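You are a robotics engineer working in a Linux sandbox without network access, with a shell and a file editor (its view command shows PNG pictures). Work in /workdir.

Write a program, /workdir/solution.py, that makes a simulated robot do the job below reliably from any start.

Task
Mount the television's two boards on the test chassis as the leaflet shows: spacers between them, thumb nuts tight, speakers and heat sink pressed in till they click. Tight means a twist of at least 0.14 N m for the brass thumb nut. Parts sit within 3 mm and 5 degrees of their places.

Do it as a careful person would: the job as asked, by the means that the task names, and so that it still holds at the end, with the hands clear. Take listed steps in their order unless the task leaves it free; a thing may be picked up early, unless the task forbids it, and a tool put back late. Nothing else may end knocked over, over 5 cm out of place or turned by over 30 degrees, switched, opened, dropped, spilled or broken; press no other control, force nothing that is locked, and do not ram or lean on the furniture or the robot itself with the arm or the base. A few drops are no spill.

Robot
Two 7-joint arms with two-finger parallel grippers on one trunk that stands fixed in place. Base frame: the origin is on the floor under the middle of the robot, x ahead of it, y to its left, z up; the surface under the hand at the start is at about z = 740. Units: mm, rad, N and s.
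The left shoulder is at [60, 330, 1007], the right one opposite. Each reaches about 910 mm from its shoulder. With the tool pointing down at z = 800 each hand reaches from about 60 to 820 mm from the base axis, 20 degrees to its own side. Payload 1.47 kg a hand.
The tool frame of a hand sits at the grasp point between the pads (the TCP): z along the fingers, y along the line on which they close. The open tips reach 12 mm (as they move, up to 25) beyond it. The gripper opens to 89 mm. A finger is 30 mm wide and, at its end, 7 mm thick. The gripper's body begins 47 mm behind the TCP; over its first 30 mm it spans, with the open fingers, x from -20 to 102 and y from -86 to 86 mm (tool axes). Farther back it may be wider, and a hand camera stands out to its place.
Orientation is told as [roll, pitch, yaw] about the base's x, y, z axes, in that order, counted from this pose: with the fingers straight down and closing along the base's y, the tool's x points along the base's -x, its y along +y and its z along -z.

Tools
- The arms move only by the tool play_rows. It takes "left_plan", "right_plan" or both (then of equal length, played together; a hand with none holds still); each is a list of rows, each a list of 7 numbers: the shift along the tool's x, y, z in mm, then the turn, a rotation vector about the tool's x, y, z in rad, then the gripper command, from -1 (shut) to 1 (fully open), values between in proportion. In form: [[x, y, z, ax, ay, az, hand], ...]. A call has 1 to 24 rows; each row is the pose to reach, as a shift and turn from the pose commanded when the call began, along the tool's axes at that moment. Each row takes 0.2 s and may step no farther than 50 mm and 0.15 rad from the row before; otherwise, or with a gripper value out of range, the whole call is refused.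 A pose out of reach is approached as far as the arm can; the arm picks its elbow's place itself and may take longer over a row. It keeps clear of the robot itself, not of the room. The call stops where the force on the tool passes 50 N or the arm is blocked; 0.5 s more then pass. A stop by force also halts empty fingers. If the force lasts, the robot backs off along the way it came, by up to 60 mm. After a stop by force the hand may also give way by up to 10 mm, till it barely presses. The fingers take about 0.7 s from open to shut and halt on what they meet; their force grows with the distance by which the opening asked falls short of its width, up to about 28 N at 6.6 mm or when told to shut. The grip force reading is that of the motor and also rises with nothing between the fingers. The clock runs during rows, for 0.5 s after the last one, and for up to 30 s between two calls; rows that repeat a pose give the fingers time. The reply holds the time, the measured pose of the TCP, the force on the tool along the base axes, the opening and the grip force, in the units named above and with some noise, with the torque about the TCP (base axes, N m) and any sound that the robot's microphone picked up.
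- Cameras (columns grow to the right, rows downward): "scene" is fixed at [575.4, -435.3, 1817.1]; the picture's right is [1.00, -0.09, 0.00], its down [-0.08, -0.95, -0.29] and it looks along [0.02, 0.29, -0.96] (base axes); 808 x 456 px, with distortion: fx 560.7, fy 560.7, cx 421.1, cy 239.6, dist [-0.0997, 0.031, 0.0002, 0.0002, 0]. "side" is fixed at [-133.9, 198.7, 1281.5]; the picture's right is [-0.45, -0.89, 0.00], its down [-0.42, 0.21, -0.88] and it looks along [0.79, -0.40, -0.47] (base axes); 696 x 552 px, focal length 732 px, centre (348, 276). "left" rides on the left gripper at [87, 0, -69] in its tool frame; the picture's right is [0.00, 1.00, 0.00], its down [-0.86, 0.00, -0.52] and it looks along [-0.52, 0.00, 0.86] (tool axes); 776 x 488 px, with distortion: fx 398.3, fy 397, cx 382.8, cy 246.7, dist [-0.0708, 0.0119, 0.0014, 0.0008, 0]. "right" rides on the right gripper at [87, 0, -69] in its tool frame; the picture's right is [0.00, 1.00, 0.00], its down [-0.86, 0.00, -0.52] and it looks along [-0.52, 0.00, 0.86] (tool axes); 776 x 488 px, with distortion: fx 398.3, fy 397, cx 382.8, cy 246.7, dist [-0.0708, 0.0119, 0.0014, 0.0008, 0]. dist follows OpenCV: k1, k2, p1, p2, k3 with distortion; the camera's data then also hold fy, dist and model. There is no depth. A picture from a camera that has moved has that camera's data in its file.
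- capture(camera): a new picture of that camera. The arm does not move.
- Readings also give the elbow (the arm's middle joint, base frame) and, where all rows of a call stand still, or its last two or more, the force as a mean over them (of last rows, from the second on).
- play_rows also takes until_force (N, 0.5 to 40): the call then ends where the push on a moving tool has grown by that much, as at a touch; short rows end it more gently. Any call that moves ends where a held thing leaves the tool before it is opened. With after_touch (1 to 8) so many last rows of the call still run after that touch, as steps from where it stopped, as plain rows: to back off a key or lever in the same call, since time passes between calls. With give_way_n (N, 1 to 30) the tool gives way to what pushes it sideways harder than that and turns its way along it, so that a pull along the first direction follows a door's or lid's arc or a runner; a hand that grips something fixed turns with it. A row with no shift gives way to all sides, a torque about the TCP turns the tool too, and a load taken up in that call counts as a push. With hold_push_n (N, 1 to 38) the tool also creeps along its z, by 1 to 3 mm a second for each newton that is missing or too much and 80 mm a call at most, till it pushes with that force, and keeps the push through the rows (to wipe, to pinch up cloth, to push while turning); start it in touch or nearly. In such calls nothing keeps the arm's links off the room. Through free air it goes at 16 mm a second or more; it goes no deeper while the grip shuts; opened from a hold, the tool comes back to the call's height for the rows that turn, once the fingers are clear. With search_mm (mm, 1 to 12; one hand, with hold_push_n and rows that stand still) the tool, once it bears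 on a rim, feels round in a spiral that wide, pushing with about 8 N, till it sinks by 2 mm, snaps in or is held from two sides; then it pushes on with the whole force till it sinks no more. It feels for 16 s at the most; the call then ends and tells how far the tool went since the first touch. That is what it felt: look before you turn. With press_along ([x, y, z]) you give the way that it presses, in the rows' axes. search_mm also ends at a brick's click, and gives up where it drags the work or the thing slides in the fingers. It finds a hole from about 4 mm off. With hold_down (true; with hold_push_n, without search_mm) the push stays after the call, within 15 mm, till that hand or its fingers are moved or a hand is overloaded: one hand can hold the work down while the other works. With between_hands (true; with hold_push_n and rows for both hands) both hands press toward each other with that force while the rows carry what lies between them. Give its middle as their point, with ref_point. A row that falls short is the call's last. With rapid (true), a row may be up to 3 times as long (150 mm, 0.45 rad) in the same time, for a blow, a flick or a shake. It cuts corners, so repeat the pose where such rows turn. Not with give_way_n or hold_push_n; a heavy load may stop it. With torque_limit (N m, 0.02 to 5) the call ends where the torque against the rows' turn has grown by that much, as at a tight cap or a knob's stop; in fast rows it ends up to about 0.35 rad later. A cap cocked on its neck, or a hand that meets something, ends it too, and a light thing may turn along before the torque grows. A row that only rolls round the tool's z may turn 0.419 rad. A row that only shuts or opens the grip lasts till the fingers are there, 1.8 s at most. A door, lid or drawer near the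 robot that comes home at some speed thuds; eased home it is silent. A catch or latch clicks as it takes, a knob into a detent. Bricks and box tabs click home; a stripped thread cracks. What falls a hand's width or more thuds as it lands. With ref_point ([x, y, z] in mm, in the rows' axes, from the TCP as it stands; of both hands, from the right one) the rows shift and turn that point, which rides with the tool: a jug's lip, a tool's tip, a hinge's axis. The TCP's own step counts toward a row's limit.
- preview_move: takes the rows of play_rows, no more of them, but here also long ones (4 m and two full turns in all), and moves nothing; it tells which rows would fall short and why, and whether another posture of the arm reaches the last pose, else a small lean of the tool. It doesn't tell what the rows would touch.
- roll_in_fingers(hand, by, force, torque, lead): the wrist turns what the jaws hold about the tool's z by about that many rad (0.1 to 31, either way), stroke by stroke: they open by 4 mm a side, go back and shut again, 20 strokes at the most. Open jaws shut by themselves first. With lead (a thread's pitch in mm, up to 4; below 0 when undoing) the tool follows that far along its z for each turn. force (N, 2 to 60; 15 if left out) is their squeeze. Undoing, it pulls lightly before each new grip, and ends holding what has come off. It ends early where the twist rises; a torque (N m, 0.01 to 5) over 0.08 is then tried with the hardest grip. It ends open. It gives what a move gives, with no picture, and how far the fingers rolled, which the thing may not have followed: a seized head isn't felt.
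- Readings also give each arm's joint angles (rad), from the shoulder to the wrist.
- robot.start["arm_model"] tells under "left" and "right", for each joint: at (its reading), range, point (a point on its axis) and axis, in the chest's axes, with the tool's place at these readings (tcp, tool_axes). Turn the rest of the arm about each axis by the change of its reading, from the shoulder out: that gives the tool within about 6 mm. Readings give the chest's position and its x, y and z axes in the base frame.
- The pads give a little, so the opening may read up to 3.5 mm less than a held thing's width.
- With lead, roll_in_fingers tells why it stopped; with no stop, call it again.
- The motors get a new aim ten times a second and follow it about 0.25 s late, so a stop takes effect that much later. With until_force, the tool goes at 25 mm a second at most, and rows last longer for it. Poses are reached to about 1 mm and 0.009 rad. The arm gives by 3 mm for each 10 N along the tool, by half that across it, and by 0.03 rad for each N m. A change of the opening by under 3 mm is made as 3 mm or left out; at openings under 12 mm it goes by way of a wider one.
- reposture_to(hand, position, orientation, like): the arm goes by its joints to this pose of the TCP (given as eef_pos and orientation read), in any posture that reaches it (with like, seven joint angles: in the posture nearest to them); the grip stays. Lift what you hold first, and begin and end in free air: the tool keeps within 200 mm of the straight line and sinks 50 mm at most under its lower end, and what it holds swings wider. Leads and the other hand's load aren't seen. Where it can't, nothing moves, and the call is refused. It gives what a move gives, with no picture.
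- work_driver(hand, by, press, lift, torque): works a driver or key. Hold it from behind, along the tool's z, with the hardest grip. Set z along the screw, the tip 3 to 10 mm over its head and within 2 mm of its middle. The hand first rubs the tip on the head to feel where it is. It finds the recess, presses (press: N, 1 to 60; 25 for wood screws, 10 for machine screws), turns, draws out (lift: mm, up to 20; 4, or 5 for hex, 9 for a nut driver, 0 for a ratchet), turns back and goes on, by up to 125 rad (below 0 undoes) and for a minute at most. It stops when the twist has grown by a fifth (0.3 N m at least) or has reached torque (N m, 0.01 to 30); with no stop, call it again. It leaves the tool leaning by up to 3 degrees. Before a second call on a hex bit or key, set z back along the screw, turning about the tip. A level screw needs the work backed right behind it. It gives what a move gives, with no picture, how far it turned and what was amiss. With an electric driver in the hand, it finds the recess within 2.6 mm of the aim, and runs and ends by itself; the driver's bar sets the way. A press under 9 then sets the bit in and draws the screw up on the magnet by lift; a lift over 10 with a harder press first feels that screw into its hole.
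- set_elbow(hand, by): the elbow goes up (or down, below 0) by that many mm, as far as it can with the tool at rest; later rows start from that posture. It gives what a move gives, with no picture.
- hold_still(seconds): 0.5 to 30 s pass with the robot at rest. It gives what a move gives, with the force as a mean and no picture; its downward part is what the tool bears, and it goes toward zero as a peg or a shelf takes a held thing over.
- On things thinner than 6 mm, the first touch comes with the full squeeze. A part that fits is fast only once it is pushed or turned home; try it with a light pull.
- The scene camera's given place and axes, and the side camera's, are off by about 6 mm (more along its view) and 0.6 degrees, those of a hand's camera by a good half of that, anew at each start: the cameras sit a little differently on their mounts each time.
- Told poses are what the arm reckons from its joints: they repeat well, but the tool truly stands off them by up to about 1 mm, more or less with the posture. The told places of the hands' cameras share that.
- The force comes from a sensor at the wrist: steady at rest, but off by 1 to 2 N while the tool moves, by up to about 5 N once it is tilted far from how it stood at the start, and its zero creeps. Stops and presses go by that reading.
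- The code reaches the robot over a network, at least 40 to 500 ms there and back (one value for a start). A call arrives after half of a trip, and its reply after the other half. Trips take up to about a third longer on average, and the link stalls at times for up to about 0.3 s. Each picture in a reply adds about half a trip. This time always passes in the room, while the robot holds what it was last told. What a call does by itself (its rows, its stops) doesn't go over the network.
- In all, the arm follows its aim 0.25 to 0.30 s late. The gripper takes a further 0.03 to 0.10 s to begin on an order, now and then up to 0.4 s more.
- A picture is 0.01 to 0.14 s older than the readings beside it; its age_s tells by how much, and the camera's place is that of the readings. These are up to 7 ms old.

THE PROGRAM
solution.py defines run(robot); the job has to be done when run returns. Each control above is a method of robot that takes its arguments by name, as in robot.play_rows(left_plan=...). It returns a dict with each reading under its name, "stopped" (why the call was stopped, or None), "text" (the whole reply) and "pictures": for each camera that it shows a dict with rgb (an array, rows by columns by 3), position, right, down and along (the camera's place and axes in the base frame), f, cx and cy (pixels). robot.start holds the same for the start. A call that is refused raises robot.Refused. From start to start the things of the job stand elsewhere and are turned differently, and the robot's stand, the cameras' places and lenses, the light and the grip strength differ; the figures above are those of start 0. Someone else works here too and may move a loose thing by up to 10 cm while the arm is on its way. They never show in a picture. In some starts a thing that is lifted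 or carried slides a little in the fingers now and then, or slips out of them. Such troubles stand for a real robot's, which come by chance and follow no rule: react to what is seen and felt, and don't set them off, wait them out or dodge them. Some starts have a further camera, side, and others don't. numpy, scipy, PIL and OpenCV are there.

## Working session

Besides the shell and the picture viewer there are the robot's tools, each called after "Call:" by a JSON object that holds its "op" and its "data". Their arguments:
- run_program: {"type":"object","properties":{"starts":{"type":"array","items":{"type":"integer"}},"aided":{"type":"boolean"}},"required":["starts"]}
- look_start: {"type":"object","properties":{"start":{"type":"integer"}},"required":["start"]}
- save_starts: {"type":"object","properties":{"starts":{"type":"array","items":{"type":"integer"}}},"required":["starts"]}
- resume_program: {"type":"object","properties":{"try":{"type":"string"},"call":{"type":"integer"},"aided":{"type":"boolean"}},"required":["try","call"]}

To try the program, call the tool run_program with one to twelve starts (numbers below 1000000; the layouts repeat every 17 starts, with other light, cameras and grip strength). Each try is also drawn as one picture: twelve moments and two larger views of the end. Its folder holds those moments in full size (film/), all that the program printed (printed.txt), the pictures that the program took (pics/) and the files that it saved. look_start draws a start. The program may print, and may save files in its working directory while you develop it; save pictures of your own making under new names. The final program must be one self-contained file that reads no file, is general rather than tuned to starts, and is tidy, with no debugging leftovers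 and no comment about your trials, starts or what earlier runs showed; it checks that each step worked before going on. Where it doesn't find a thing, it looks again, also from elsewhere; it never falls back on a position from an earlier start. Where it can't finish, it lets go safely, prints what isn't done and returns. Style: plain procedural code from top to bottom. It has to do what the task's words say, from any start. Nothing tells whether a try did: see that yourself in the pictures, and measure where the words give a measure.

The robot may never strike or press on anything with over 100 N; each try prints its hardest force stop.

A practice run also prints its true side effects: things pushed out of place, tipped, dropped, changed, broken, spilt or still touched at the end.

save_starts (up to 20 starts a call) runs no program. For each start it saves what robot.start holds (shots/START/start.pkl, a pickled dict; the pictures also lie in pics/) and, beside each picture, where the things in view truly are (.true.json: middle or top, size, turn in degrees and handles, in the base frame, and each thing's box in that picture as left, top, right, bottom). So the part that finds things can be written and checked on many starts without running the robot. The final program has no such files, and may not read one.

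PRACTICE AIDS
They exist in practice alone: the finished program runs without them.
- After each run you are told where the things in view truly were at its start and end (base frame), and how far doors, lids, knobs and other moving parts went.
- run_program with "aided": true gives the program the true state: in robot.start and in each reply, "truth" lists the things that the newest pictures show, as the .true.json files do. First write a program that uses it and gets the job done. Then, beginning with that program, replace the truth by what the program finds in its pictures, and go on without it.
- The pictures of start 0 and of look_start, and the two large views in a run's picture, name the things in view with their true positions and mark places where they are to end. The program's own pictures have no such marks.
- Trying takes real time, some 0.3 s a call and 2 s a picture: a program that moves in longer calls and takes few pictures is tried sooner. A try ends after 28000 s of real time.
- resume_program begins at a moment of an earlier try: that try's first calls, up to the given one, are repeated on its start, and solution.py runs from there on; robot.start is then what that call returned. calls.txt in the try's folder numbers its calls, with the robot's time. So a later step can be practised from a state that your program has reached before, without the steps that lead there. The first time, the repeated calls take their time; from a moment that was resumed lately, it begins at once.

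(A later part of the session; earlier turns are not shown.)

```bash
cd /workdir; cat src/a_head.py src/b_models.py src/c_geom.py src/d_vision.py
```

```text
"""Mount the television's two boards on the test chassis, in the order of the leaflet.

Lengths are in mm, angles in rad. A pose is a 4 x 4 matrix in the base frame. A thing's own
frame has its origin in the middle of its underside; on the chassis, the boards and their rest,
x runs along the chassis and y toward the two studs that stand closer together.
"""
import cv2
import numpy as np
from scipy.optimize import least_squares
from scipy.spatial.transform import Rotation

# ---------------------------------------------------------------- what the things look like

WOOD, BLUE, BROWN = (190, 155, 110), (120, 155, 185), (105, 72, 50)
STEEL, BLACK, GREY, WHITE = (190, 190, 185), (38, 38, 38), (120, 120, 120), (232, 228, 218)
ORANGE, GREEN, BRASS, YELLOW = (205, 110, 30), (45, 125, 70), (205, 160, 55), (220, 180, 50)

# Weights of red, green and blue that make the inside of an outline brighter than the outside.
LIGHT, DARK = (0.33, 0.33, 0.33), (-0.33, -0.33, -0.33)
REDDER, BLUER, GREENER = (1, 0, 0), (0, 0, 1), (-1, 1, 0)
COOLER, WARMER, LESS_BLUE = (-0.8, 0, 1), (0.8, 0, -1), (0.4, 0, -1)
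ANY = (0, 0, 0)

STUDS = [(-72, -47), (-72, 47), (58, 47), (72, -47)]
SEATS = [(-122, 0), (122, 0)]
CHIP = (4, 28)
PEGS = [(x, y, 0) for x in (-46, 46) for y in (-50, 0, 50)]

# Heights above the underside of the chassis, of the signal board and of the boards' rest.
PLATE, CLIP_RIM, COLLAR, SPACER_FOOT, SPACER_TOP = 9, 15, 17, 19, 45
NUT_FOOT, THREAD_TOP, STUD_TIP = 47, 52, 62
CHIP_TOP, BRACKET_RIM = 4, 8
RIB_TOP = 20
PEG_HEIGHT = 9
ON_REST = (0, 73, RIB_TOP)


def box(x, y, width, depth):
    return np.array([[-1, -1], [1, -1], [1, 1], [-1, 1]]) * [width / 2, depth / 2] + [x, y]


def oval(x, y, width, depth=None, corners=32):
    angles = np.arange(corners) * 2 * np.pi / corners
    return np.c_[x + width / 2 * np.cos(angles), y + (depth or width) / 2 * np.sin(angles)]


def outline(corners, low, high, weights, step=4.0):
    """Edge points of an upright prism: rows of x, y, low z, high z, outward normal, weights."""
    rows = []
    for a, b in zip(corners, np.roll(corners, -1, axis=0)):
        length = np.linalg.norm(b - a)
        count = max(1, int(length / step))
        normal = np.array([b[1] - a[1], a[0] - b[0]]) / length
        rows += [[*(a + (b - a) * (i + 0.5) / count), low, high, *normal, *weights]
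                 for i in range(count)]
    return np.array(rows)


def clip_corners(x, way):
    half = np.array([[20.5, 18.4], [20.5, 48.6], [-20.5, 48.6], [-20.5, 18.4],
                     [-18, 18.4], [-18, 46], [18, 46], [18, 18.4]])
    return half * way + [x, 0]


def grip(x, y, low, side, width, opening, tilt=0.0, turns=(0,), shifts=(0,), spare=4.0):
    """Where a thing is gripped: the place, the height of the fingertips above its underside, the
    bearing of the hand's camera, its width there, the opening to come with, the least tilt, and
    the turns, the shifts along y and the further height that do as well."""
    return dict(x=x, y=y, low=low, side=side, width=width, opening=opening, tilt=tilt,
                turns=turns, shifts=shifts, spare=spare)


def model(name, size, level, scale, turn, ground, paint, edges, hold=None, tipped=False):
    """A thing: its size, the height and pixels per mm of its drawing, the turn after which it
    looks the same (0 if it is round), what it may lie on, its drawing, its edges and its grip."""
    return dict(name=name, size=np.array(size, float), level=level, scale=scale, turn=turn,
                ground=ground, paint=paint, edges=np.vstack(edges), grip=hold, tipped=tipped, parts=[])


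def is_large(thing):
    return thing["size"][0] > 100


def is_small(thing):
    return thing["size"].max() < 50


def with_part(base, part, seat):
    """The model of a thing that bears another at a seat (x, y, z). A board has play there, so
    its edges don't count toward those of the whole."""
    covered = np.all(np.abs(base["edges"][:, :2] - seat[:2]) < part["size"][:2] / 2 + 4, axis=1)
    paint = [(corners + seat[:2], colour) for corners, colour in part["paint"]]
    whole = dict(base, edges=base["edges"][~covered], paint=base["paint"] + paint,
                 parts=base["parts"] + [(part, seat)])
    if is_large(part):
        return dict(whole, level=seat[2] + part["level"], turn=part["turn"])
    return dict(whole, edges=np.vstack([whole["edges"], part["edges"] + np.r_[seat, seat[2], np.zeros(5)]]))


CLIPS = [clip_corners(x, way) for x, _ in SEATS for way in (1, -1)]
CHASSIS = model("chassis", (300, 150, PLATE), PLATE, 0.5, np.pi, [WOOD],
                [(box(0, 0, 300, 150), STEEL)] + [(clip, BLACK) for clip in CLIPS],
                [outline(box(0, 0, 298, 148), 8.7, 8.7, COOLER, 5)]
                + [outline(clip, 9.4, 14.9, DARK, 3) for clip in CLIPS])

RINGS = [(oval(x, y, 14), WHITE) for x, y in STUDS] + [(oval(x, y, 6), BLACK) for x, y in STUDS]
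RING_EDGES = [outline(oval(x, y, 14), 2, 2, BLUER) for x, y in STUDS]
SUPPLY = model("supply board", (170, 120, 2), 4, 0.5, 2 * np.pi, [BROWN, WOOD],
               [(box(0, 0, 170, 120), ORANGE), (box(0, 0, 15, 90), WHITE),
                (box(-46, 2, 28, 26), YELLOW), (oval(46, 6, 21), GREY)] + RINGS,
               RING_EDGES + [outline(box(0, 0, 170, 120), 2, 2, WARMER, 8)],
               grip(0, 0, 5, np.pi / 2, 15, 25, 0.4, spare=7))
SIGNAL = model("signal board", (170, 120, 2), 4, 0.5, 2 * np.pi, [BROWN, WOOD],
               [(box(0, 0, 170, 120), GREEN), (box(0, -16, 74, 14), BLACK),
                (box(*CHIP, 30, 30), BLACK), (box(*CHIP, 14, 14), STEEL),
                (box(-78, 14, 14, 15), WHITE), (box(-78, -10, 14, 15), WHITE),
                (box(42, -45, 16, 18), STEEL)] + RINGS,
               RING_EDGES + [outline(box(0, 0, 170, 120), 2, 2, GREENER, 8)],
               grip(-10, -16, 5, 0, 14, 25, 0.4, spare=7))
RIBS = [box(x, y, 9.2, 89) for x in (-40, 40) for y in (-73.2, 73.2)]
REST = model("board rest", (200, 290, 8), 8, 0.5, np.pi, [WOOD],
             [(box(0, 0, 200, 290), BROWN)],
             [outline(box(0, 0, 200, 290), 0, 7.2, DARK, 5)] + [outline(rib, 19.2, 19.2, ANY, 8) for rib in RIBS],
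             grip(-40, -88, 11, np.pi / 2, 10, 30, 0.2))
PARTS_BOARD = model("parts board", (140, 270, 8), 8, 0.3, np.pi, [WOOD],
                    [(box(0, 0, 140, 270), BLUE)],
                    [outline(box(0, 0, 140, 270), 0, 8, COOLER, 5)])

ALL_ROUND = np.linspace(-1.6, 1.6, 9)
SPEAKER = model("speaker", (34, 90, 22), 22, 1.0, np.pi, [BLUE, WOOD, STEEL],
                [(box(0, 0, 34, 90), BLACK), (oval(0, 0, 29, 76), GREY)],
                [outline(oval(0, 0, 29.2, 75.5, 64), 22.9, 22.9, LIGHT),
                 outline(box(0, 0, 33.3, 89.2), 1.8, 20.5, DARK)],
                grip(0, 0, 7, np.pi / 2, 34, 46, 0.2, shifts=(-24, -12, 0, 12, 24), spare=8))
SPACER = model("spacer", (13, 13, 26), 26, 2.0, 0, [BLUE, WOOD, ORANGE],
               [(oval(0, 0, 13), WHITE), (oval(0, 0, 6), BLACK)],
               [outline(oval(0, 0, 13.3), 26, 26, LIGHT), outline(oval(0, 0, 6, corners=20), 26, 26, DARK)],
               grip(0, 0, 11, np.pi / 2, 13, 24, turns=ALL_ROUND, spare=8))
NUT = model("thumb nut", (20, 20, 13), 13, 1.5, 0, [BLUE, WOOD, GREEN],
            [(oval(0, 0, 20), BRASS), (oval(0, 0, 5.4), BLACK)],
            [outline(oval(0, 0, 20), 13, 13, ANY), outline(oval(0, 0, 20), 3, 13, ANY),
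             outline(oval(0, 0, 5.4, corners=20), 13, 13, DARK)],
            grip(0, 0, 3.5, np.pi / 2, 20, 30, turns=ALL_ROUND))
FINS = [box(x, 0, 1.9, 28) for x in np.linspace(-13.05, 13.05, 7)]
HEAT_SINK = model("heat sink", (28, 28, 16), 16, 2.0, np.pi, [BLUE, WOOD, GREEN],
                  [(box(0, 0, 28, 28), (70, 70, 68))] + [(fin, STEEL) for fin in FINS],
                  [outline(fin, 16, 16, REDDER, 7) for fin in FINS] + [outline(box(0, 0, 28, 28), 0, 16, ANY, 2)],
                  grip(0, 0, 6, np.pi / 2, 28, 38))

# A round part on its side has its top toward y. It is gripped with the tool tilted back and with its
# foot standing out past the fingers, so that tilting the tool the other way sets it on that foot.
SPACER_ON_SIDE = model("spacer", (13, 26, 13), 6.5, 1.5, np.pi, [BLUE, WOOD, ORANGE, GREY],
                       [(box(0, 0, 13, 26), (205, 198, 182))],
                       [outline(box(0, 0, 13.2, 26.7), 6.5, 6.5, ANY, 2)],
                       grip(0, 7, 1.3, np.pi / 2, 13, 24, -0.2, turns=(0, np.pi)), tipped=True)
NUT_PROFILE = np.array([[-5.2, -6.6], [5.2, -6.6], [5.2, -3.2], [10, -3.2],
                        [10, 6.6], [-10, 6.6], [-10, -3.2], [-5.2, -3.2]])
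NUT_ON_SIDE = model("thumb nut", (20, 13, 20), 10, 1.5, 2 * np.pi, [BLUE, WOOD, GREEN],
                    [(NUT_PROFILE, (175, 125, 35))], [outline(NUT_PROFILE, 10, 10, LESS_BLUE, 1.5)],
                    grip(0, 10.5, 2, np.pi / 2, 20, 30, -0.2), tipped=True)
NUT_ON_HEAD = model("thumb nut", (20, 20, 13), 13, 1.5, 0, NUT["ground"], NUT["paint"],
                    [outline(oval(0, 0, 20), 9.8, 9.8, ANY), outline(oval(0, 0, 20), 0, 9.8, ANY),
                     outline(oval(0, 0, 5.4, corners=20), 13, 13, DARK)],
                    grip(0, 0, 2, np.pi / 2, 20, 30), tipped=True)
SPEAKER_ON_SIDE = model("speaker", (22, 90, 34), 34, 1.0, np.pi, SPEAKER["ground"],
                        [(box(0, 0, 22, 90), BLACK)], [outline(box(0, 0, 21.6, 89.2), 1.8, 32.5, DARK)],
                        grip(0, 0, 19, np.pi / 2, 22, 32, 0.3, shifts=(-12, 0, 12)), tipped=True)
SPEAKER_ON_HEAD = model("speaker", (34, 90, 22), 22, 1.0, np.pi, SPEAKER["ground"],
                        [(box(0, 0, 34, 90), BLACK)], [outline(box(0, 0, 33.3, 89.2), 2.5, 21.2, DARK)],
                        SPEAKER["grip"], tipped=True)
SPEAKER_ON_END = dict(SPEAKER_ON_HEAD, size=np.array([34.0, 22, 90]), grip=grip(0, 5, 70, np.pi / 2, 34, 46))
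LOOSE_PARTS = [SPEAKER, SPACER, NUT, HEAT_SINK, SPEAKER_ON_SIDE, SPEAKER_ON_HEAD, SPACER_ON_SIDE, NUT_ON_SIDE]
# ---------------------------------------------------------------- geometry

def frame(x=0.0, y=0.0, z=0.0, yaw=0.0):
    return displacement([x, y, z, 0, 0, yaw])


def displacement(six):
    """The pose of a shift and a rotation vector."""
    pose = np.eye(4)
    pose[:3, 3] = six[:3]
    pose[:3, :3] = Rotation.from_rotvec(six[3:]).as_matrix()
    return pose


def difference(a, b):
    """Shift and rotation vector from pose a to pose b, in the axes of a."""
    step = np.linalg.inv(a) @ b
    return np.r_[step[:3, 3], Rotation.from_matrix(step[:3, :3]).as_rotvec()]


def apply(pose, points):
    return np.asarray(points, float) @ pose[:3, :3].T + pose[:3, 3]


def yaw_of(pose):
    return np.arctan2(pose[1, 0], pose[0, 0])


def wrap(angle):
    return (angle + np.pi) % (2 * np.pi) - np.pi


def raised(pose, by):
    return frame(z=by) @ pose


def apart(a, b):
    """Level distance between two poses."""
    return np.linalg.norm(a[:2, 3] - b[:2, 3])


# ---------------------------------------------------------------- vision

CLEARLY = 0.7  # a share of edge points that clutter does not fit by chance


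def make_view(picture):
    """A picture with its camera's pose, lens and the mask of its usable pixels."""
    camera = np.eye(4)
    camera[:3] = np.c_[picture["right"], picture["down"], picture["along"], picture["position"]]
    rgb = cv2.GaussianBlur(np.asarray(picture["rgb"], np.float32), (0, 0), 0.7)
    return dict(rgb=rgb, camera=camera, usable=np.ones(rgb.shape[:2], np.float32),
                focal=np.array([picture["f"], picture.get("fy", picture["f"])]),
                centre=np.array([picture["cx"], picture["cy"]]),
                dist=np.array(picture.get("dist", np.zeros(5)), float))


def project(view, points, camera=None):
    """Pixels of points; those far outside the field of view land outside the picture."""
    local = apply(np.linalg.inv(view["camera"] if camera is None else camera), points)
    x, y = np.clip(local[..., :2] / np.maximum(local[..., 2:], 1.0), -1.5, 1.5).T
    k1, k2, p1, p2, k3 = view["dist"]
    r2 = x * x + y * y
    gain = 1 + r2 * (k1 + r2 * (k2 + r2 * k3))
    bent = np.array([x * gain + 2 * p1 * x * y + p2 * (r2 + 2 * x * x),
                     y * gain + 2 * p2 * x * y + p1 * (r2 + 2 * y * y)]).T
    return bent * view["focal"] + view["centre"]


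def sample(image, pixels):
    pixels = pixels.astype(np.float32)
    return cv2.remap(image, pixels[..., 0], pixels[..., 1], cv2.INTER_LINEAR)


def hide(view, points):
    """Mark the pixels behind the hull of these points as not usable."""
    hull = cv2.convexHull(project(view, points).round().astype(np.int32))
    cv2.fillConvexPoly(view["usable"], hull, 0)
    cv2.polylines(view["usable"], [hull], True, 0, 2)


def hide_fingers(view, gap):
    tip = tip_length(gap)
    for side in (-1, 1):
        for section in ([(0, 7, 0), (0, 11, 10), (0, 13, 40)], [(0, 20, 45), (0, 24, 56), (0, 40, 72)]):
            hide(view, apply(view["tool"], [[x, side * (gap / 2 + y), tip - back] for inner, outer, back in section
                                            for y in (inner, outer) for x in (-15, 15)]))


def hide_thing(view, thing, pose):
    hide(view, apply(pose, lattice([-0.5, 0.5], [-0.5, 0.5], [0, 1]) * thing["size"]))


def tip_length(gap):
    """How far the fingertips stand beyond the TCP at an opening."""
    return np.interp(gap, [0, 20, 45, 70, 89], [24.3, 25.0, 23.6, 18.8, 12.5])


def colour_features(rgb):
    """Brightness and two hues, on which light and colour cast act mostly as offsets."""
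    red, green, blue = np.moveaxis(rgb, -1, 0)
    total = red + green + blue + 40
    return np.dstack([np.log(total), 3 * (red - blue) / total,
                      3 * (2 * green - red - blue) / total]).astype(np.float32)


def drawing(thing, ground):
    """The thing seen from above on a ground colour, as colour features."""
    fine = 4 * thing["scale"]
    width, depth = 2 * np.ceil((thing["size"][:2] * 0.53 + 2) * thing["scale"]).astype(int) + 1
    image = np.full((4 * depth, 4 * width, 3), ground, np.float32)
    for corners, colour in thing["paint"]:
        pixels = corners * fine + [2 * width - 0.5, 2 * depth - 0.5]
        cv2.fillPoly(image, [(pixels * 16).round().astype(np.int32)], colour, shift=4)
    image = cv2.resize(image, (width, depth), interpolation=cv2.INTER_AREA)
    return colour_features(cv2.GaussianBlur(image, (0, 0), 0.9))


def match_drawing(view, thing, around, radius, yaw_range=np.pi, most=1):
    """The poses within a radius of another, on its level, where the picture is most like the
    thing's drawing, as (likeness, pose), best first."""
    scale, diagonal = thing["scale"], np.linalg.norm(thing["size"][:2])
    half = int((radius + 0.55 * diagonal + 4) * scale)
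    steps = np.arange(-half, half + 1) / scale
    grid = np.dstack([*np.meshgrid(steps, steps), np.full((len(steps),) * 2, thing["level"])])
    pixels = project(view, apply(around, grid))
    seen = sample(view["usable"], pixels) > 0.99
    if seen.sum() < 0.5 * thing["size"][0] * thing["size"][1] * scale ** 2:
        return []
    top = colour_features(sample(view["rgb"], pixels))
    top[~seen] = np.median(top[seen], axis=0)
    drawings = [drawing(thing, ground) for ground in thing["ground"]]
    yaw_range = min(yaw_range, thing["turn"] / 2)
    best = np.full(top.shape[:2], -1.0, np.float32)
    best_yaw = np.zeros_like(best)
    yaw_step = 0.18 if thing["tipped"] else 0.07
    for yaw in np.linspace(-yaw_range, yaw_range, 2 * int(np.ceil(yaw_range / yaw_step)) + 1):
        turn = cv2.getRotationMatrix2D((half, half), np.degrees(yaw), 1)
        turned = cv2.warpAffine(top, turn, best.shape, borderMode=cv2.BORDER_REPLICATE)
        likeness = np.max([cv2.matchTemplate(turned, d, cv2.TM_CCOEFF_NORMED) for d in drawings], axis=0)
        likeness = np.pad(likeness, [(n // 2, n // 2) for n in drawings[0].shape[:2]])
        likeness = cv2.warpAffine(likeness, turn, best.shape, flags=cv2.INTER_LINEAR | cv2.WARP_INVERSE_MAP)
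        best_yaw[likeness > best] = yaw
        best = np.maximum(best, likeness)
    best[~seen | (np.hypot(grid[..., 0], grid[..., 1]) > radius)] = -1
    found, least = [], 0.3 if not thing["tipped"] else 0.45 if is_small(thing) else 0.55
    while len(found) < most and best.max() > least:
        row, column = np.unravel_index(best.argmax(), best.shape)
        found.append((best[row, column], around @ frame(steps[column], steps[row], 0, best_yaw[row, column])))
        cv2.circle(best, (int(column), int(row)), int(0.8 * thing["size"][:2].min() * scale), -1, -1)
    return found


def edge_points(view, edges, pose, camera):
    """A thing's edge points as the camera sees them, their pixels and the way across them."""
    eye = apply(np.linalg.inv(pose), camera[:3, 3])
    facing = np.sum((eye[:2] - edges[:, :2]) * edges[:, 4:6], axis=1) > 0
    points = np.c_[edges[:, :2], np.where(facing, edges[:, 2], edges[:, 3])]
    tangents = np.c_[-edges[:, 5], edges[:, 4], np.zeros(len(edges))]
    pixels = project(view, apply(pose, points), camera)
    along = project(view, apply(pose, points + 0.2 * tangents), camera) - pixels
    along /= np.linalg.norm(along, axis=1, keepdims=True) + 1e-9
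    return points, pixels, along[:, ::-1] * [-1, 1]


def strength(steps, edges):
    """How well steps of colour (..., edge point, 3) are what the edge points expect."""
    weights = edges[:, 6:9]
    return np.where(weights.any(axis=1), np.sum(steps * weights, axis=-1), 0.6 * np.linalg.norm(steps, axis=-1))


def sweep_edges(view, edges, pose, shifts, turns):
    """Of a pose turned and shifted in each of these ways, the one whose edges show best."""
    best = (-1.0, pose)
    for turn in turns:
        turned = pose @ displacement([0, 0, 0, *turn])
        points, _, across = edge_points(view, edges, turned, view["camera"])
        pixels = project(view, apply(turned, points) + (shifts @ pose[:3, :3].T)[:, None])
        over, along = (sample(view["rgb"], pixels - way) - sample(view["rgb"], pixels + way)
                       for way in (1.5 * across, 1.5 * across[:, ::-1] * [-1, 1]))
        clear = strength(over, edges) - 0.6 * np.linalg.norm(along, axis=-1)
        seen = sample(view["usable"], pixels) > 0.99
        scores = np.sum(seen * np.clip(clear / (np.abs(clear) + 10), -0.2, 1), axis=1) / (seen.sum(axis=1) + 10)
        if scores.max() > best[0]:
            best = (scores.max(), pose @ displacement([*shifts[scores.argmax()], *turn]))
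    return best[1]


def find_edges(view, edges, pose, camera, reach):
    """For a thing's edge points in view: the point, the pixel of the strongest fitting edge
    within reach, the direction across it, and whether there was such an edge."""
    points, pixels, across = edge_points(view, edges, pose, camera)
    offsets = np.arange(-reach - 1, reach + 1.1, 0.5)
    lines = pixels + offsets[:, None, None] * across
    profile = sum(sample(view["rgb"], lines + k * across[:, ::-1] * [-1, 1]) for k in (-1, 0, 1)) / 3
    slope = strength(profile[:-2] - profile[2:], edges).T
    inner = slope[:, 1:-1]
    peaks = (inner >= slope[:, :-2]) & (inner > slope[:, 2:])
    index = np.argmax(inner * peaks * np.exp(-0.5 * (offsets[2:-2] / reach) ** 2), axis=1)
    before, peak, after = (slope[np.arange(len(edges)), index + k] for k in (0, 1, 2))
    found = (peak > 2.5) & (peak >= before) & (peak > after)
    offset = offsets[index + 2] + 0.25 * (before - after) / np.minimum(before - 2 * peak + after, -1e-3)
    seen = sample(view["usable"], pixels + np.array([-2.0, 0, 2.0])[:, None, None] * across).min(axis=0) > 0.99
    return points[seen], (pixels + offset[:, None] * across)[seen], across[seen], found[seen]


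def fit_edges(views, edges, pose, freedom, reaches=(6, 3, 2), camera_freedom=np.zeros(6)):
    """Fit a pose, and if freed a correction of the camera's mount, to the edges in the views.

    The freedoms are the spreads to expect in the three shifts and turns, 0 for fixed. Returns
    the pose, the correction, the share of visible edge points that fit and their number."""
    spread = np.r_[freedom, camera_freedom]
    free = spread > 0

    def unpack(values):
        full = np.zeros(12)
        full[free] = values * spread[free]
        return pose @ displacement(full[:6]), displacement(full[6:])

    def misses(values, matches):
        fitted, mount = unpack(values)
        return np.concatenate([
            np.sum((project(view, apply(fitted, points), view["camera"] @ mount) - pixels) * across, axis=1)[found]
            for view, (points, pixels, across, found) in zip(views, matches)])

    values = np.zeros(free.sum())
    for reach in reaches:
        fitted, mount = unpack(values)
        matches = [find_edges(view, edges, fitted, view["camera"] @ mount, reach) for view in views]
        soft = max(0.4, reach / 5)

        def cost(values):
            miss = misses(values, matches) / soft
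            return np.r_[np.sign(miss) * np.sqrt(np.log1p(miss ** 2)), 0.7 * values]

        values = least_squares(cost, values, max_nfev=15).x
    good = int(np.sum(np.abs(misses(values, matches)) < 1.3))
    return *unpack(values), good / max(1, sum(len(match[0]) for match in matches)), good


def lattice(*axes):
    """All points whose coordinates are taken from these lists."""
    return np.stack(np.meshgrid(*axes), axis=-1).reshape(-1, len(axes)).astype(float)


def edges_in_sight(view, thing, pose):
    """The edge points of a thing that no board on it hides."""
    edges, eye = thing["edges"], apply(np.linalg.inv(pose), view["camera"][:3, 3])
    for part, seat in thing["parts"]:
        if is_large(part):
            share = (seat[2] - edges[:, 3:4]) / (eye[2] - edges[:, 3:4])
            off = np.abs(edges[:, :2] + share * (eye[:2] - edges[:, :2]) - seat[:2])
            edges = edges[(share[:, 0] < 0) | np.any(off > part["size"][:2] / 2 + 4, axis=1)]
    return edges


def measure(view, thing, guess, within=7.0, give=0.0, least=0.55):
    """The pose of a thing that lies near a guess, or None if under the least share of its edges
    are there. It stays on the guess's level, unless `give` says how far that may be off."""
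    steps = np.linspace(-within, within, 21)
    turns = np.linspace(-0.1, 0.1, 5 + 2 * int(thing["size"].max() / 40)) if thing["turn"] else [0]
    edges = edges_in_sight(view, thing, guess)
    pose = sweep_edges(view, edges, guess, lattice(steps, steps, [0]), lattice([0], [0], turns))
    freedom = [2, 2, give, 0, 0, 0.05 * bool(thing["turn"])]
    pose, _, share, count = fit_edges([view], edges, pose, freedom, (6, 4, 2, 2) if give else (4, 2, 2))
    enough = 0.72 * len(edges) if thing["tipped"] else min(0.3 * len(edges), 50)
    return pose if share > least and count > enough else None


def measure_freely(views, thing, guess):
    """The pose of a thing that may lie higher or lower than it seemed in the first view, and
    askew; or None if its edges aren't there."""
    ray = apply(guess, [0, 0, thing["level"]]) - views[0]["camera"][:3, 3]
    lean = 0.0 if is_small(thing) else 0.15
    freedom = [3, 3, 4, lean, lean, 0.05 * bool(thing["turn"])]
    reaches = (14, 10, 6, 4, 2, 2) if is_large(thing) else (6, 4, 2, 2)
    fits = [fit_edges(views, thing["edges"], frame(*(ray * height / ray[2])) @ guess, freedom, reaches)
            for height in np.arange(-12, 41, 4.0)]
    pose, _, share, count = max(fits, key=lambda fit: fit[3])
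    return pose if share > CLEARLY and count > min(0.3 * len(thing["edges"]), 50) * len(views) else None
```

```bash
cd /workdir; cat src/e_motion.py src/f_find.py
```

```text
# ---------------------------------------------------------------- the arms

ARM_LENGTH, WRIST_BACK, WRIST_OFFSET = 648.0, 247.0, 76.0
FINGER_HALF_WIDTH = 15.0
FINGERS_DOWN = np.diag([-1.0, 1.0, -1.0])
SHUT = 0.0
TABLE = 740.0
TRAVEL_HEIGHT = 125.0
LEFT_TOOL = "left the tool"


class Trouble(Exception):
    """A step can't be done."""


class Slip(Trouble):
    """The held thing has left the fingers."""


def make_rig(robot):
    """Everything that is known about the robot, to be passed from step to step."""
    start = robot.start
    chest = np.array(start["chest position"], float)
    rig = dict(robot=robot, now=start, aim={}, opening={}, shoulder={}, bases={}, clicked=False, held=None,
               table=TABLE)
    for hand in ("left", "right"):
        rig["aim"][hand] = tool_pose(rig, hand)
        rig["opening"][hand] = start[hand + "_finger_gap"]
        rig["shoulder"][hand] = chest + start["arm_model"][hand]["point"][0]
    rig["told_mount"] = np.linalg.inv(tool_pose(rig)) @ make_view(start["pictures"]["right"])["camera"]
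    rig["correction"] = np.eye(4)
    return rig


def tool_pose(rig, hand="right"):
    pose = frame(*rig["now"][hand + "_eef_pos"])
    turn = Rotation.from_euler("xyz", rig["now"][hand + "_orientation"]).as_matrix()
    pose[:3, :3] = turn @ FINGERS_DOWN
    return pose


def finger_gap(rig, hand="right"):
    return rig["now"][hand + "_finger_gap"]


def tool_frame(point, side, tilt=0.0):
    """The tool at a point with its camera toward the bearing `side` and its fingers pointing
    down, swung toward that side by `tilt`."""
    return frame(*point, side) @ displacement([0, 0, 0, 0, -tilt, 0]) @ np.diag([1.0, -1.0, -1.0, 1.0])


def bearing(rig, point, hand="right"):
    x, y = np.asarray(point)[:2] - rig["shoulder"][hand][:2]
    return np.arctan2(y, x)


def spare_reach(rig, tool, hand="right"):
    """How far the arm is from being stretched at a pose of the tool."""
    back = tool[:3, 3] - WRIST_BACK * tool[:3, 2] - rig["shoulder"][hand]
    along = back @ tool[:3, 2]
    return ARM_LENGTH - np.hypot(along, np.linalg.norm(back - along * tool[:3, 2]) - WRIST_OFFSET)


def overhead(rig, tool):
    """A pose of the tool, raised if need be to the height at which it travels."""
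    return raised(tool, max(0.0, rig["table"] + TRAVEL_HEIGHT - tool[2, 3]))


def in_reach(rig, tool):
    return min(spare_reach(rig, tool), spare_reach(rig, overhead(rig, tool))) > 10


def command(rig, control, **arguments):
    reply = getattr(rig["robot"], control)(**arguments)
    rig["now"] = reply
    rig["clicked"] |= any(sound in str(reply.get("heard")) for sound in ("snap", "click"))
    return reply


def play(rig, poses, hand="right", **options):
    """Lead the tool through poses, a row each. Returns why it was stopped, or None."""
    grip = float(np.interp(rig["opening"][hand], [0, 21.5, 44.8, 88.8], [-1, -0.5, 0, 1]))
    for first in range(0, len(poses), 24):
        part = poses[first:first + 24]
        rows = [[*map(float, difference(rig["aim"][hand], pose)), grip] for pose in part]
        stopped = command(rig, "play_rows", **{hand + "_plan": rows}, **options)["stopped"]
        trust = 1.0 if stopped else 0.5
        rig["aim"][hand] = part[-1] @ displacement(trust * difference(part[-1], tool_pose(rig, hand)))
        if stopped and LEFT_TOOL in stopped and rig["held"]:
            raise Slip("a part slipped out of the fingers")
        if stopped:
            return stopped
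    return None


def swing_and_side(tool):
    """A tool's orientation as its swing from pointing down and the bearing of its camera."""
    axis = np.cross([0, 0, -1.0], tool[:3, 2])
    swing = axis / (np.linalg.norm(axis) + 1e-12) * np.arccos(np.clip(-tool[2, 2], -1, 1))
    x, y, _ = Rotation.from_rotvec(-swing).apply(tool[:3, 0].copy())
    return swing, np.arctan2(y, x)


def path_to(rig, goal, hand, step):
    """Poses on the straight line to a goal, turning the way that keeps the wrist in its range."""
    start = rig["aim"][hand]
    (swing_0, side_0), (swing_1, side_1) = swing_and_side(start), swing_and_side(goal)
    turn = wrap(side_1 - side_0)
    if abs(turn) > 0.5:
        wound = rig["now"][hand + "_joint angles"][6] * (-1 if hand == "right" else 1)
        sweep = bearing(rig, goal[:3, 3], hand) - bearing(rig, start[:3, 3], hand)
        turn = wrap(wound + turn - sweep) - wound + sweep
    angle = np.hypot(turn, np.linalg.norm(swing_1 - swing_0))
    count = max(1, int(np.ceil(max(np.linalg.norm(goal[:3, 3] - start[:3, 3]) / step, angle / 0.12))))
    return [displacement([*(start[:3, 3] + t * (goal[:3, 3] - start[:3, 3])), *(swing_0 + t * (swing_1 - swing_0))])
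            @ tool_frame((0, 0, 0), side_0 + t * turn) for t in np.arange(1, count + 1) / count]


def move(rig, goal, hand="right", step=35.0):
    """Go through free air to a pose and see that the tool got there."""
    for slack in (1.0, 1.3, 2.0, 4.0):
        stopped = play(rig, path_to(rig, goal, hand, step), hand)
        miss = difference(goal, tool_pose(rig, hand)) / slack
        if not stopped and np.linalg.norm(miss[:3]) < 1.5 and np.linalg.norm(miss[3:]) < 0.02:
            return
        if stopped and LEFT_TOOL not in stopped:
            raise Trouble(f"the {hand} arm was stopped on its way: {stopped}")
        rig["aim"][hand] = tool_pose(rig, hand)
    raise Trouble(f"the {hand} arm can't reach {goal[:3, 3].round()}")


def feel(rig, goal, force, hand="right", step=2.5):
    """Go slowly toward a pose; returns whether something was touched on the way."""
    return bool(play(rig, path_to(rig, goal, hand, step), hand, until_force=force))


def rise(rig, height, hand="right"):
    """Go straight up until the TCP is at least that high."""
    aim = rig["aim"][hand]
    if aim[2, 3] < height - 1:
        move(rig, raised(aim, height - aim[2, 3]), hand, step=20)


def travel(rig, goal, hand="right"):
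    """Go to a pose over the top of everything on the bench."""
    height, step = rig["table"] + TRAVEL_HEIGHT, 25 if rig["held"] else 35
    if apart(rig["aim"][hand], goal) > 12 or np.linalg.norm(difference(rig["aim"][hand], goal)[3:]) > 0.2:
        rise(rig, height, hand)
        if goal[2, 3] < height - 1:
            move(rig, overhead(rig, goal), hand, step)
    move(rig, goal, hand, step if goal[2, 3] >= height - 1 else 15)


def swing_to(rig, goal, posture):
    """Go to a pose high over the bench: by the joints, to the posture nearest to this one, or else straight."""
    angles = Rotation.from_matrix(goal[:3, :3] @ FINGERS_DOWN).as_euler("xyz")
    try:
        command(rig, "reposture_to", hand="right", position=goal[:3, 3].tolist(), orientation=angles.tolist(),
                like=posture)
        rig["aim"]["right"] = tool_pose(rig)
    except rig["robot"].Refused:
        move(rig, goal)


def set_fingers(rig, opening, hand="right"):
    if opening != rig["opening"][hand]:
        rig["opening"][hand] = opening
        play(rig, [rig["aim"][hand]], hand)


def look(rig):
    """A view from the right hand's camera."""
    view = rig["view"] = make_view(rig["robot"].capture(camera="right")["pictures"]["right"])
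    view["tool"] = view["camera"] @ np.linalg.inv(rig["told_mount"])
    view["camera"] = view["camera"] @ rig["correction"]
    hide_fingers(view, finger_gap(rig))
    return view


# ---------------------------------------------------------------- finding things

def look_at(rig, point, distance, side=None, tilt=0.3):
    """A view of a point that lies so far ahead of the fingers, or None if that is out of reach."""
    side = bearing(rig, point) if side is None else side
    for tilt in np.arange(tilt, 1.0, 0.05):
        tool = tool_frame(point, side, tilt) @ frame(z=-distance)
        if in_reach(rig, tool) and tool[0, 3] > 250:
            travel(rig, tool)
            view = look(rig)
            if rig["held"]:
                hide_thing(view, rig["held"]["thing"], view["tool"] @ rig["held"]["pose"])
            return view
    return None


def place_of(rig, base):
    return rig["bases"][base][1]


def note_place(rig, base, pose):
    """Keep in mind that a base now lies at a pose, as level and as high as before."""
    thing, before = rig["bases"][base]
    rig["bases"][base] = thing, frame(*pose[:2, 3], before[2, 3], yaw_of(pose))


def surface_height(rig, point):
    """The height of what lies uppermost at a place on the bench."""
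    height = rig["table"]
    for base, pose in rig["bases"].values():
        local = apply(np.linalg.inv(pose), point)
        for thing, seat in [(base, (0, 0, 0))] + base["parts"]:
            if not is_small(thing) and np.all(np.abs(local - seat)[:2] < thing["size"][:2] / 2):
                height = max(height, pose[2, 3] + seat[2] + thing["size"][2])
    return height


def on_surface(rig, view, thing, pose):
    """A part's pose moved along the line of sight until the part stands on what lies there."""
    ray = apply(pose, [0, 0, thing["level"]]) - view["camera"][:3, 3]
    for height in rig["table"] + np.arange(60.0, -1, -1):
        point = pose[:3, 3] + ray * (height - pose[2, 3]) / ray[2]
        if surface_height(rig, point) > height - 0.5:
            break
    return frame(*point[:2], surface_height(rig, point), yaw_of(pose))


def hide_mounted(rig, view, name):
    """Leave out of a view what could pass for a loose part of this name: mounted ones, and the boards' rings."""
    for base, pose in rig["bases"].values():
        for part, seat in base["parts"]:
            if is_large(part):
                for x, y in STUDS:
                    hide(view, apply(pose @ frame(*seat), np.c_[oval(x, y, 14), np.full(32, 2)]))
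            elif is_small(part) or part["name"] == name:
                hide_thing(view, part, pose @ frame(*seat))


def turned_away(rig, thing, pose):
    """Of the poses in which a thing looks the same, the one whose y points away from the arm."""
    off = wrap(bearing(rig, pose[:3, 3]) + 0.3 - np.pi / 2 - yaw_of(pose))
    return pose @ frame(yaw=thing["turn"] * np.round(off / thing["turn"]) if thing["turn"] else off)


def nearest_spots(rig, points, spot):
    """The places on the bench at these points that the arm gets to with ease, nearest to a spot first."""
    spots = [frame(*point[:2], surface_height(rig, point)) for point in points
             if point[0] > 350 and point[1] < 200 and np.linalg.norm((point - rig["shoulder"]["right"])[:2]) < 850]
    return sorted(spots, key=lambda other: apart(other, spot))


def find(rig, thing, spots):
    """The pose of a large thing, looked for at these spots and then round the first."""
    way = frame(*spots[0][:3, 3], bearing(rig, spots[0][:3, 3]))
    beside = apply(way, lattice([-130, 100], [-170, 0, 170], [0]))
    for spot in spots + nearest_spots(rig, beside, spots[0]):
        view = look_at(rig, apply(spot, [0, 0, thing["level"]]), 250)
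        for likeness, guess in match_drawing(view, thing, spot, 260, most=6) if view else []:
            pose = measure(view, thing, guess, within=12, give=3)
            if pose is None and likeness > 0.45:
                pose = measure_freely([view], thing, guess)
            if pose is not None:
                return turned_away(rig, thing, pose)
    raise Trouble(f"no {thing['name']} is to be found")


def sightings(rig, view, forms, spot, radius):
    """Where a view seems to show a loose part in one of these forms, as (likeness, form, pose)."""
    if view is None:
        return
    hide_mounted(rig, view, forms[0]["name"])
    for form in forms:
        for likeness, guess in match_drawing(view, form, spot, radius, most=12 if form["tipped"] else 6):
            guess = on_surface(rig, view, form, guess)
            pose = measure(view, form, guess, least=CLEARLY)
            if pose is None and not is_small(form):
                pose = measure_freely([view], form, guess)
            if pose is not None:
                yield likeness, form, pose


def find_part(rig, part, spots, to_clear):
    """The form and pose of a loose part, looked for at these spots and then all over the bench.
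    Upright ones come first, or if a place is to be cleared, those nearest to it. A small part
    that may be tipped is told apart by a close look straight down."""
    forms = [form for form in LOOSE_PARTS if form["name"] == part["name"]]
    bench = apply(rig["chassis home"], lattice(np.arange(-280, 281, 140), [-170, -50, 70], [0]))
    searches = [(spot, [part]) for spot in spots if to_clear is None]
    searches += [(spot, forms) for spot in spots + nearest_spots(rig, bench, spots[0])]
    for spot, wanted in searches:
        view = look_at(rig, apply(spot, [0, 0, part["level"]]), 150)
        found = sightings(rig, view, wanted, spot, 130)
        if to_clear is not None:
            found = sorted(found, key=lambda seen: apart(seen[2], to_clear) - 150 * seen[0])
        for likeness, form, pose in found:
            if is_small(part) and len(forms) > 1 and (form["tipped"] or likeness < 0.8):
                close = look_at(rig, apply(pose, [0, 0, 10]), 100, tilt=0.475)
                likeness, form, pose = max(sightings(rig, close, forms, pose, 15), key=lambda seen: seen[0],
                                           default=(0, part, None))
                if likeness < 0.55 and not form["tipped"]:
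                    continue
            return form, turned_away(rig, form, pose)
    raise Trouble(f"no {part['name']} is to be found")


def confirm(rig, base, view):
    """Whether a view shows a base near where it was; its place is brought up to date."""
    seen = measure(view, *rig["bases"][base], within=10)
    if seen is not None:
        note_place(rig, base, seen)
    return seen is not None


def locate(rig, base, view=None):
    """The pose of a base, which may have been moved: from the given view if that shows it,
    else by looking for it."""
    if not (view and confirm(rig, base, view)):
        note_place(rig, base, find(rig, rig["bases"][base][0], [place_of(rig, base)]))
    return place_of(rig, base)
```

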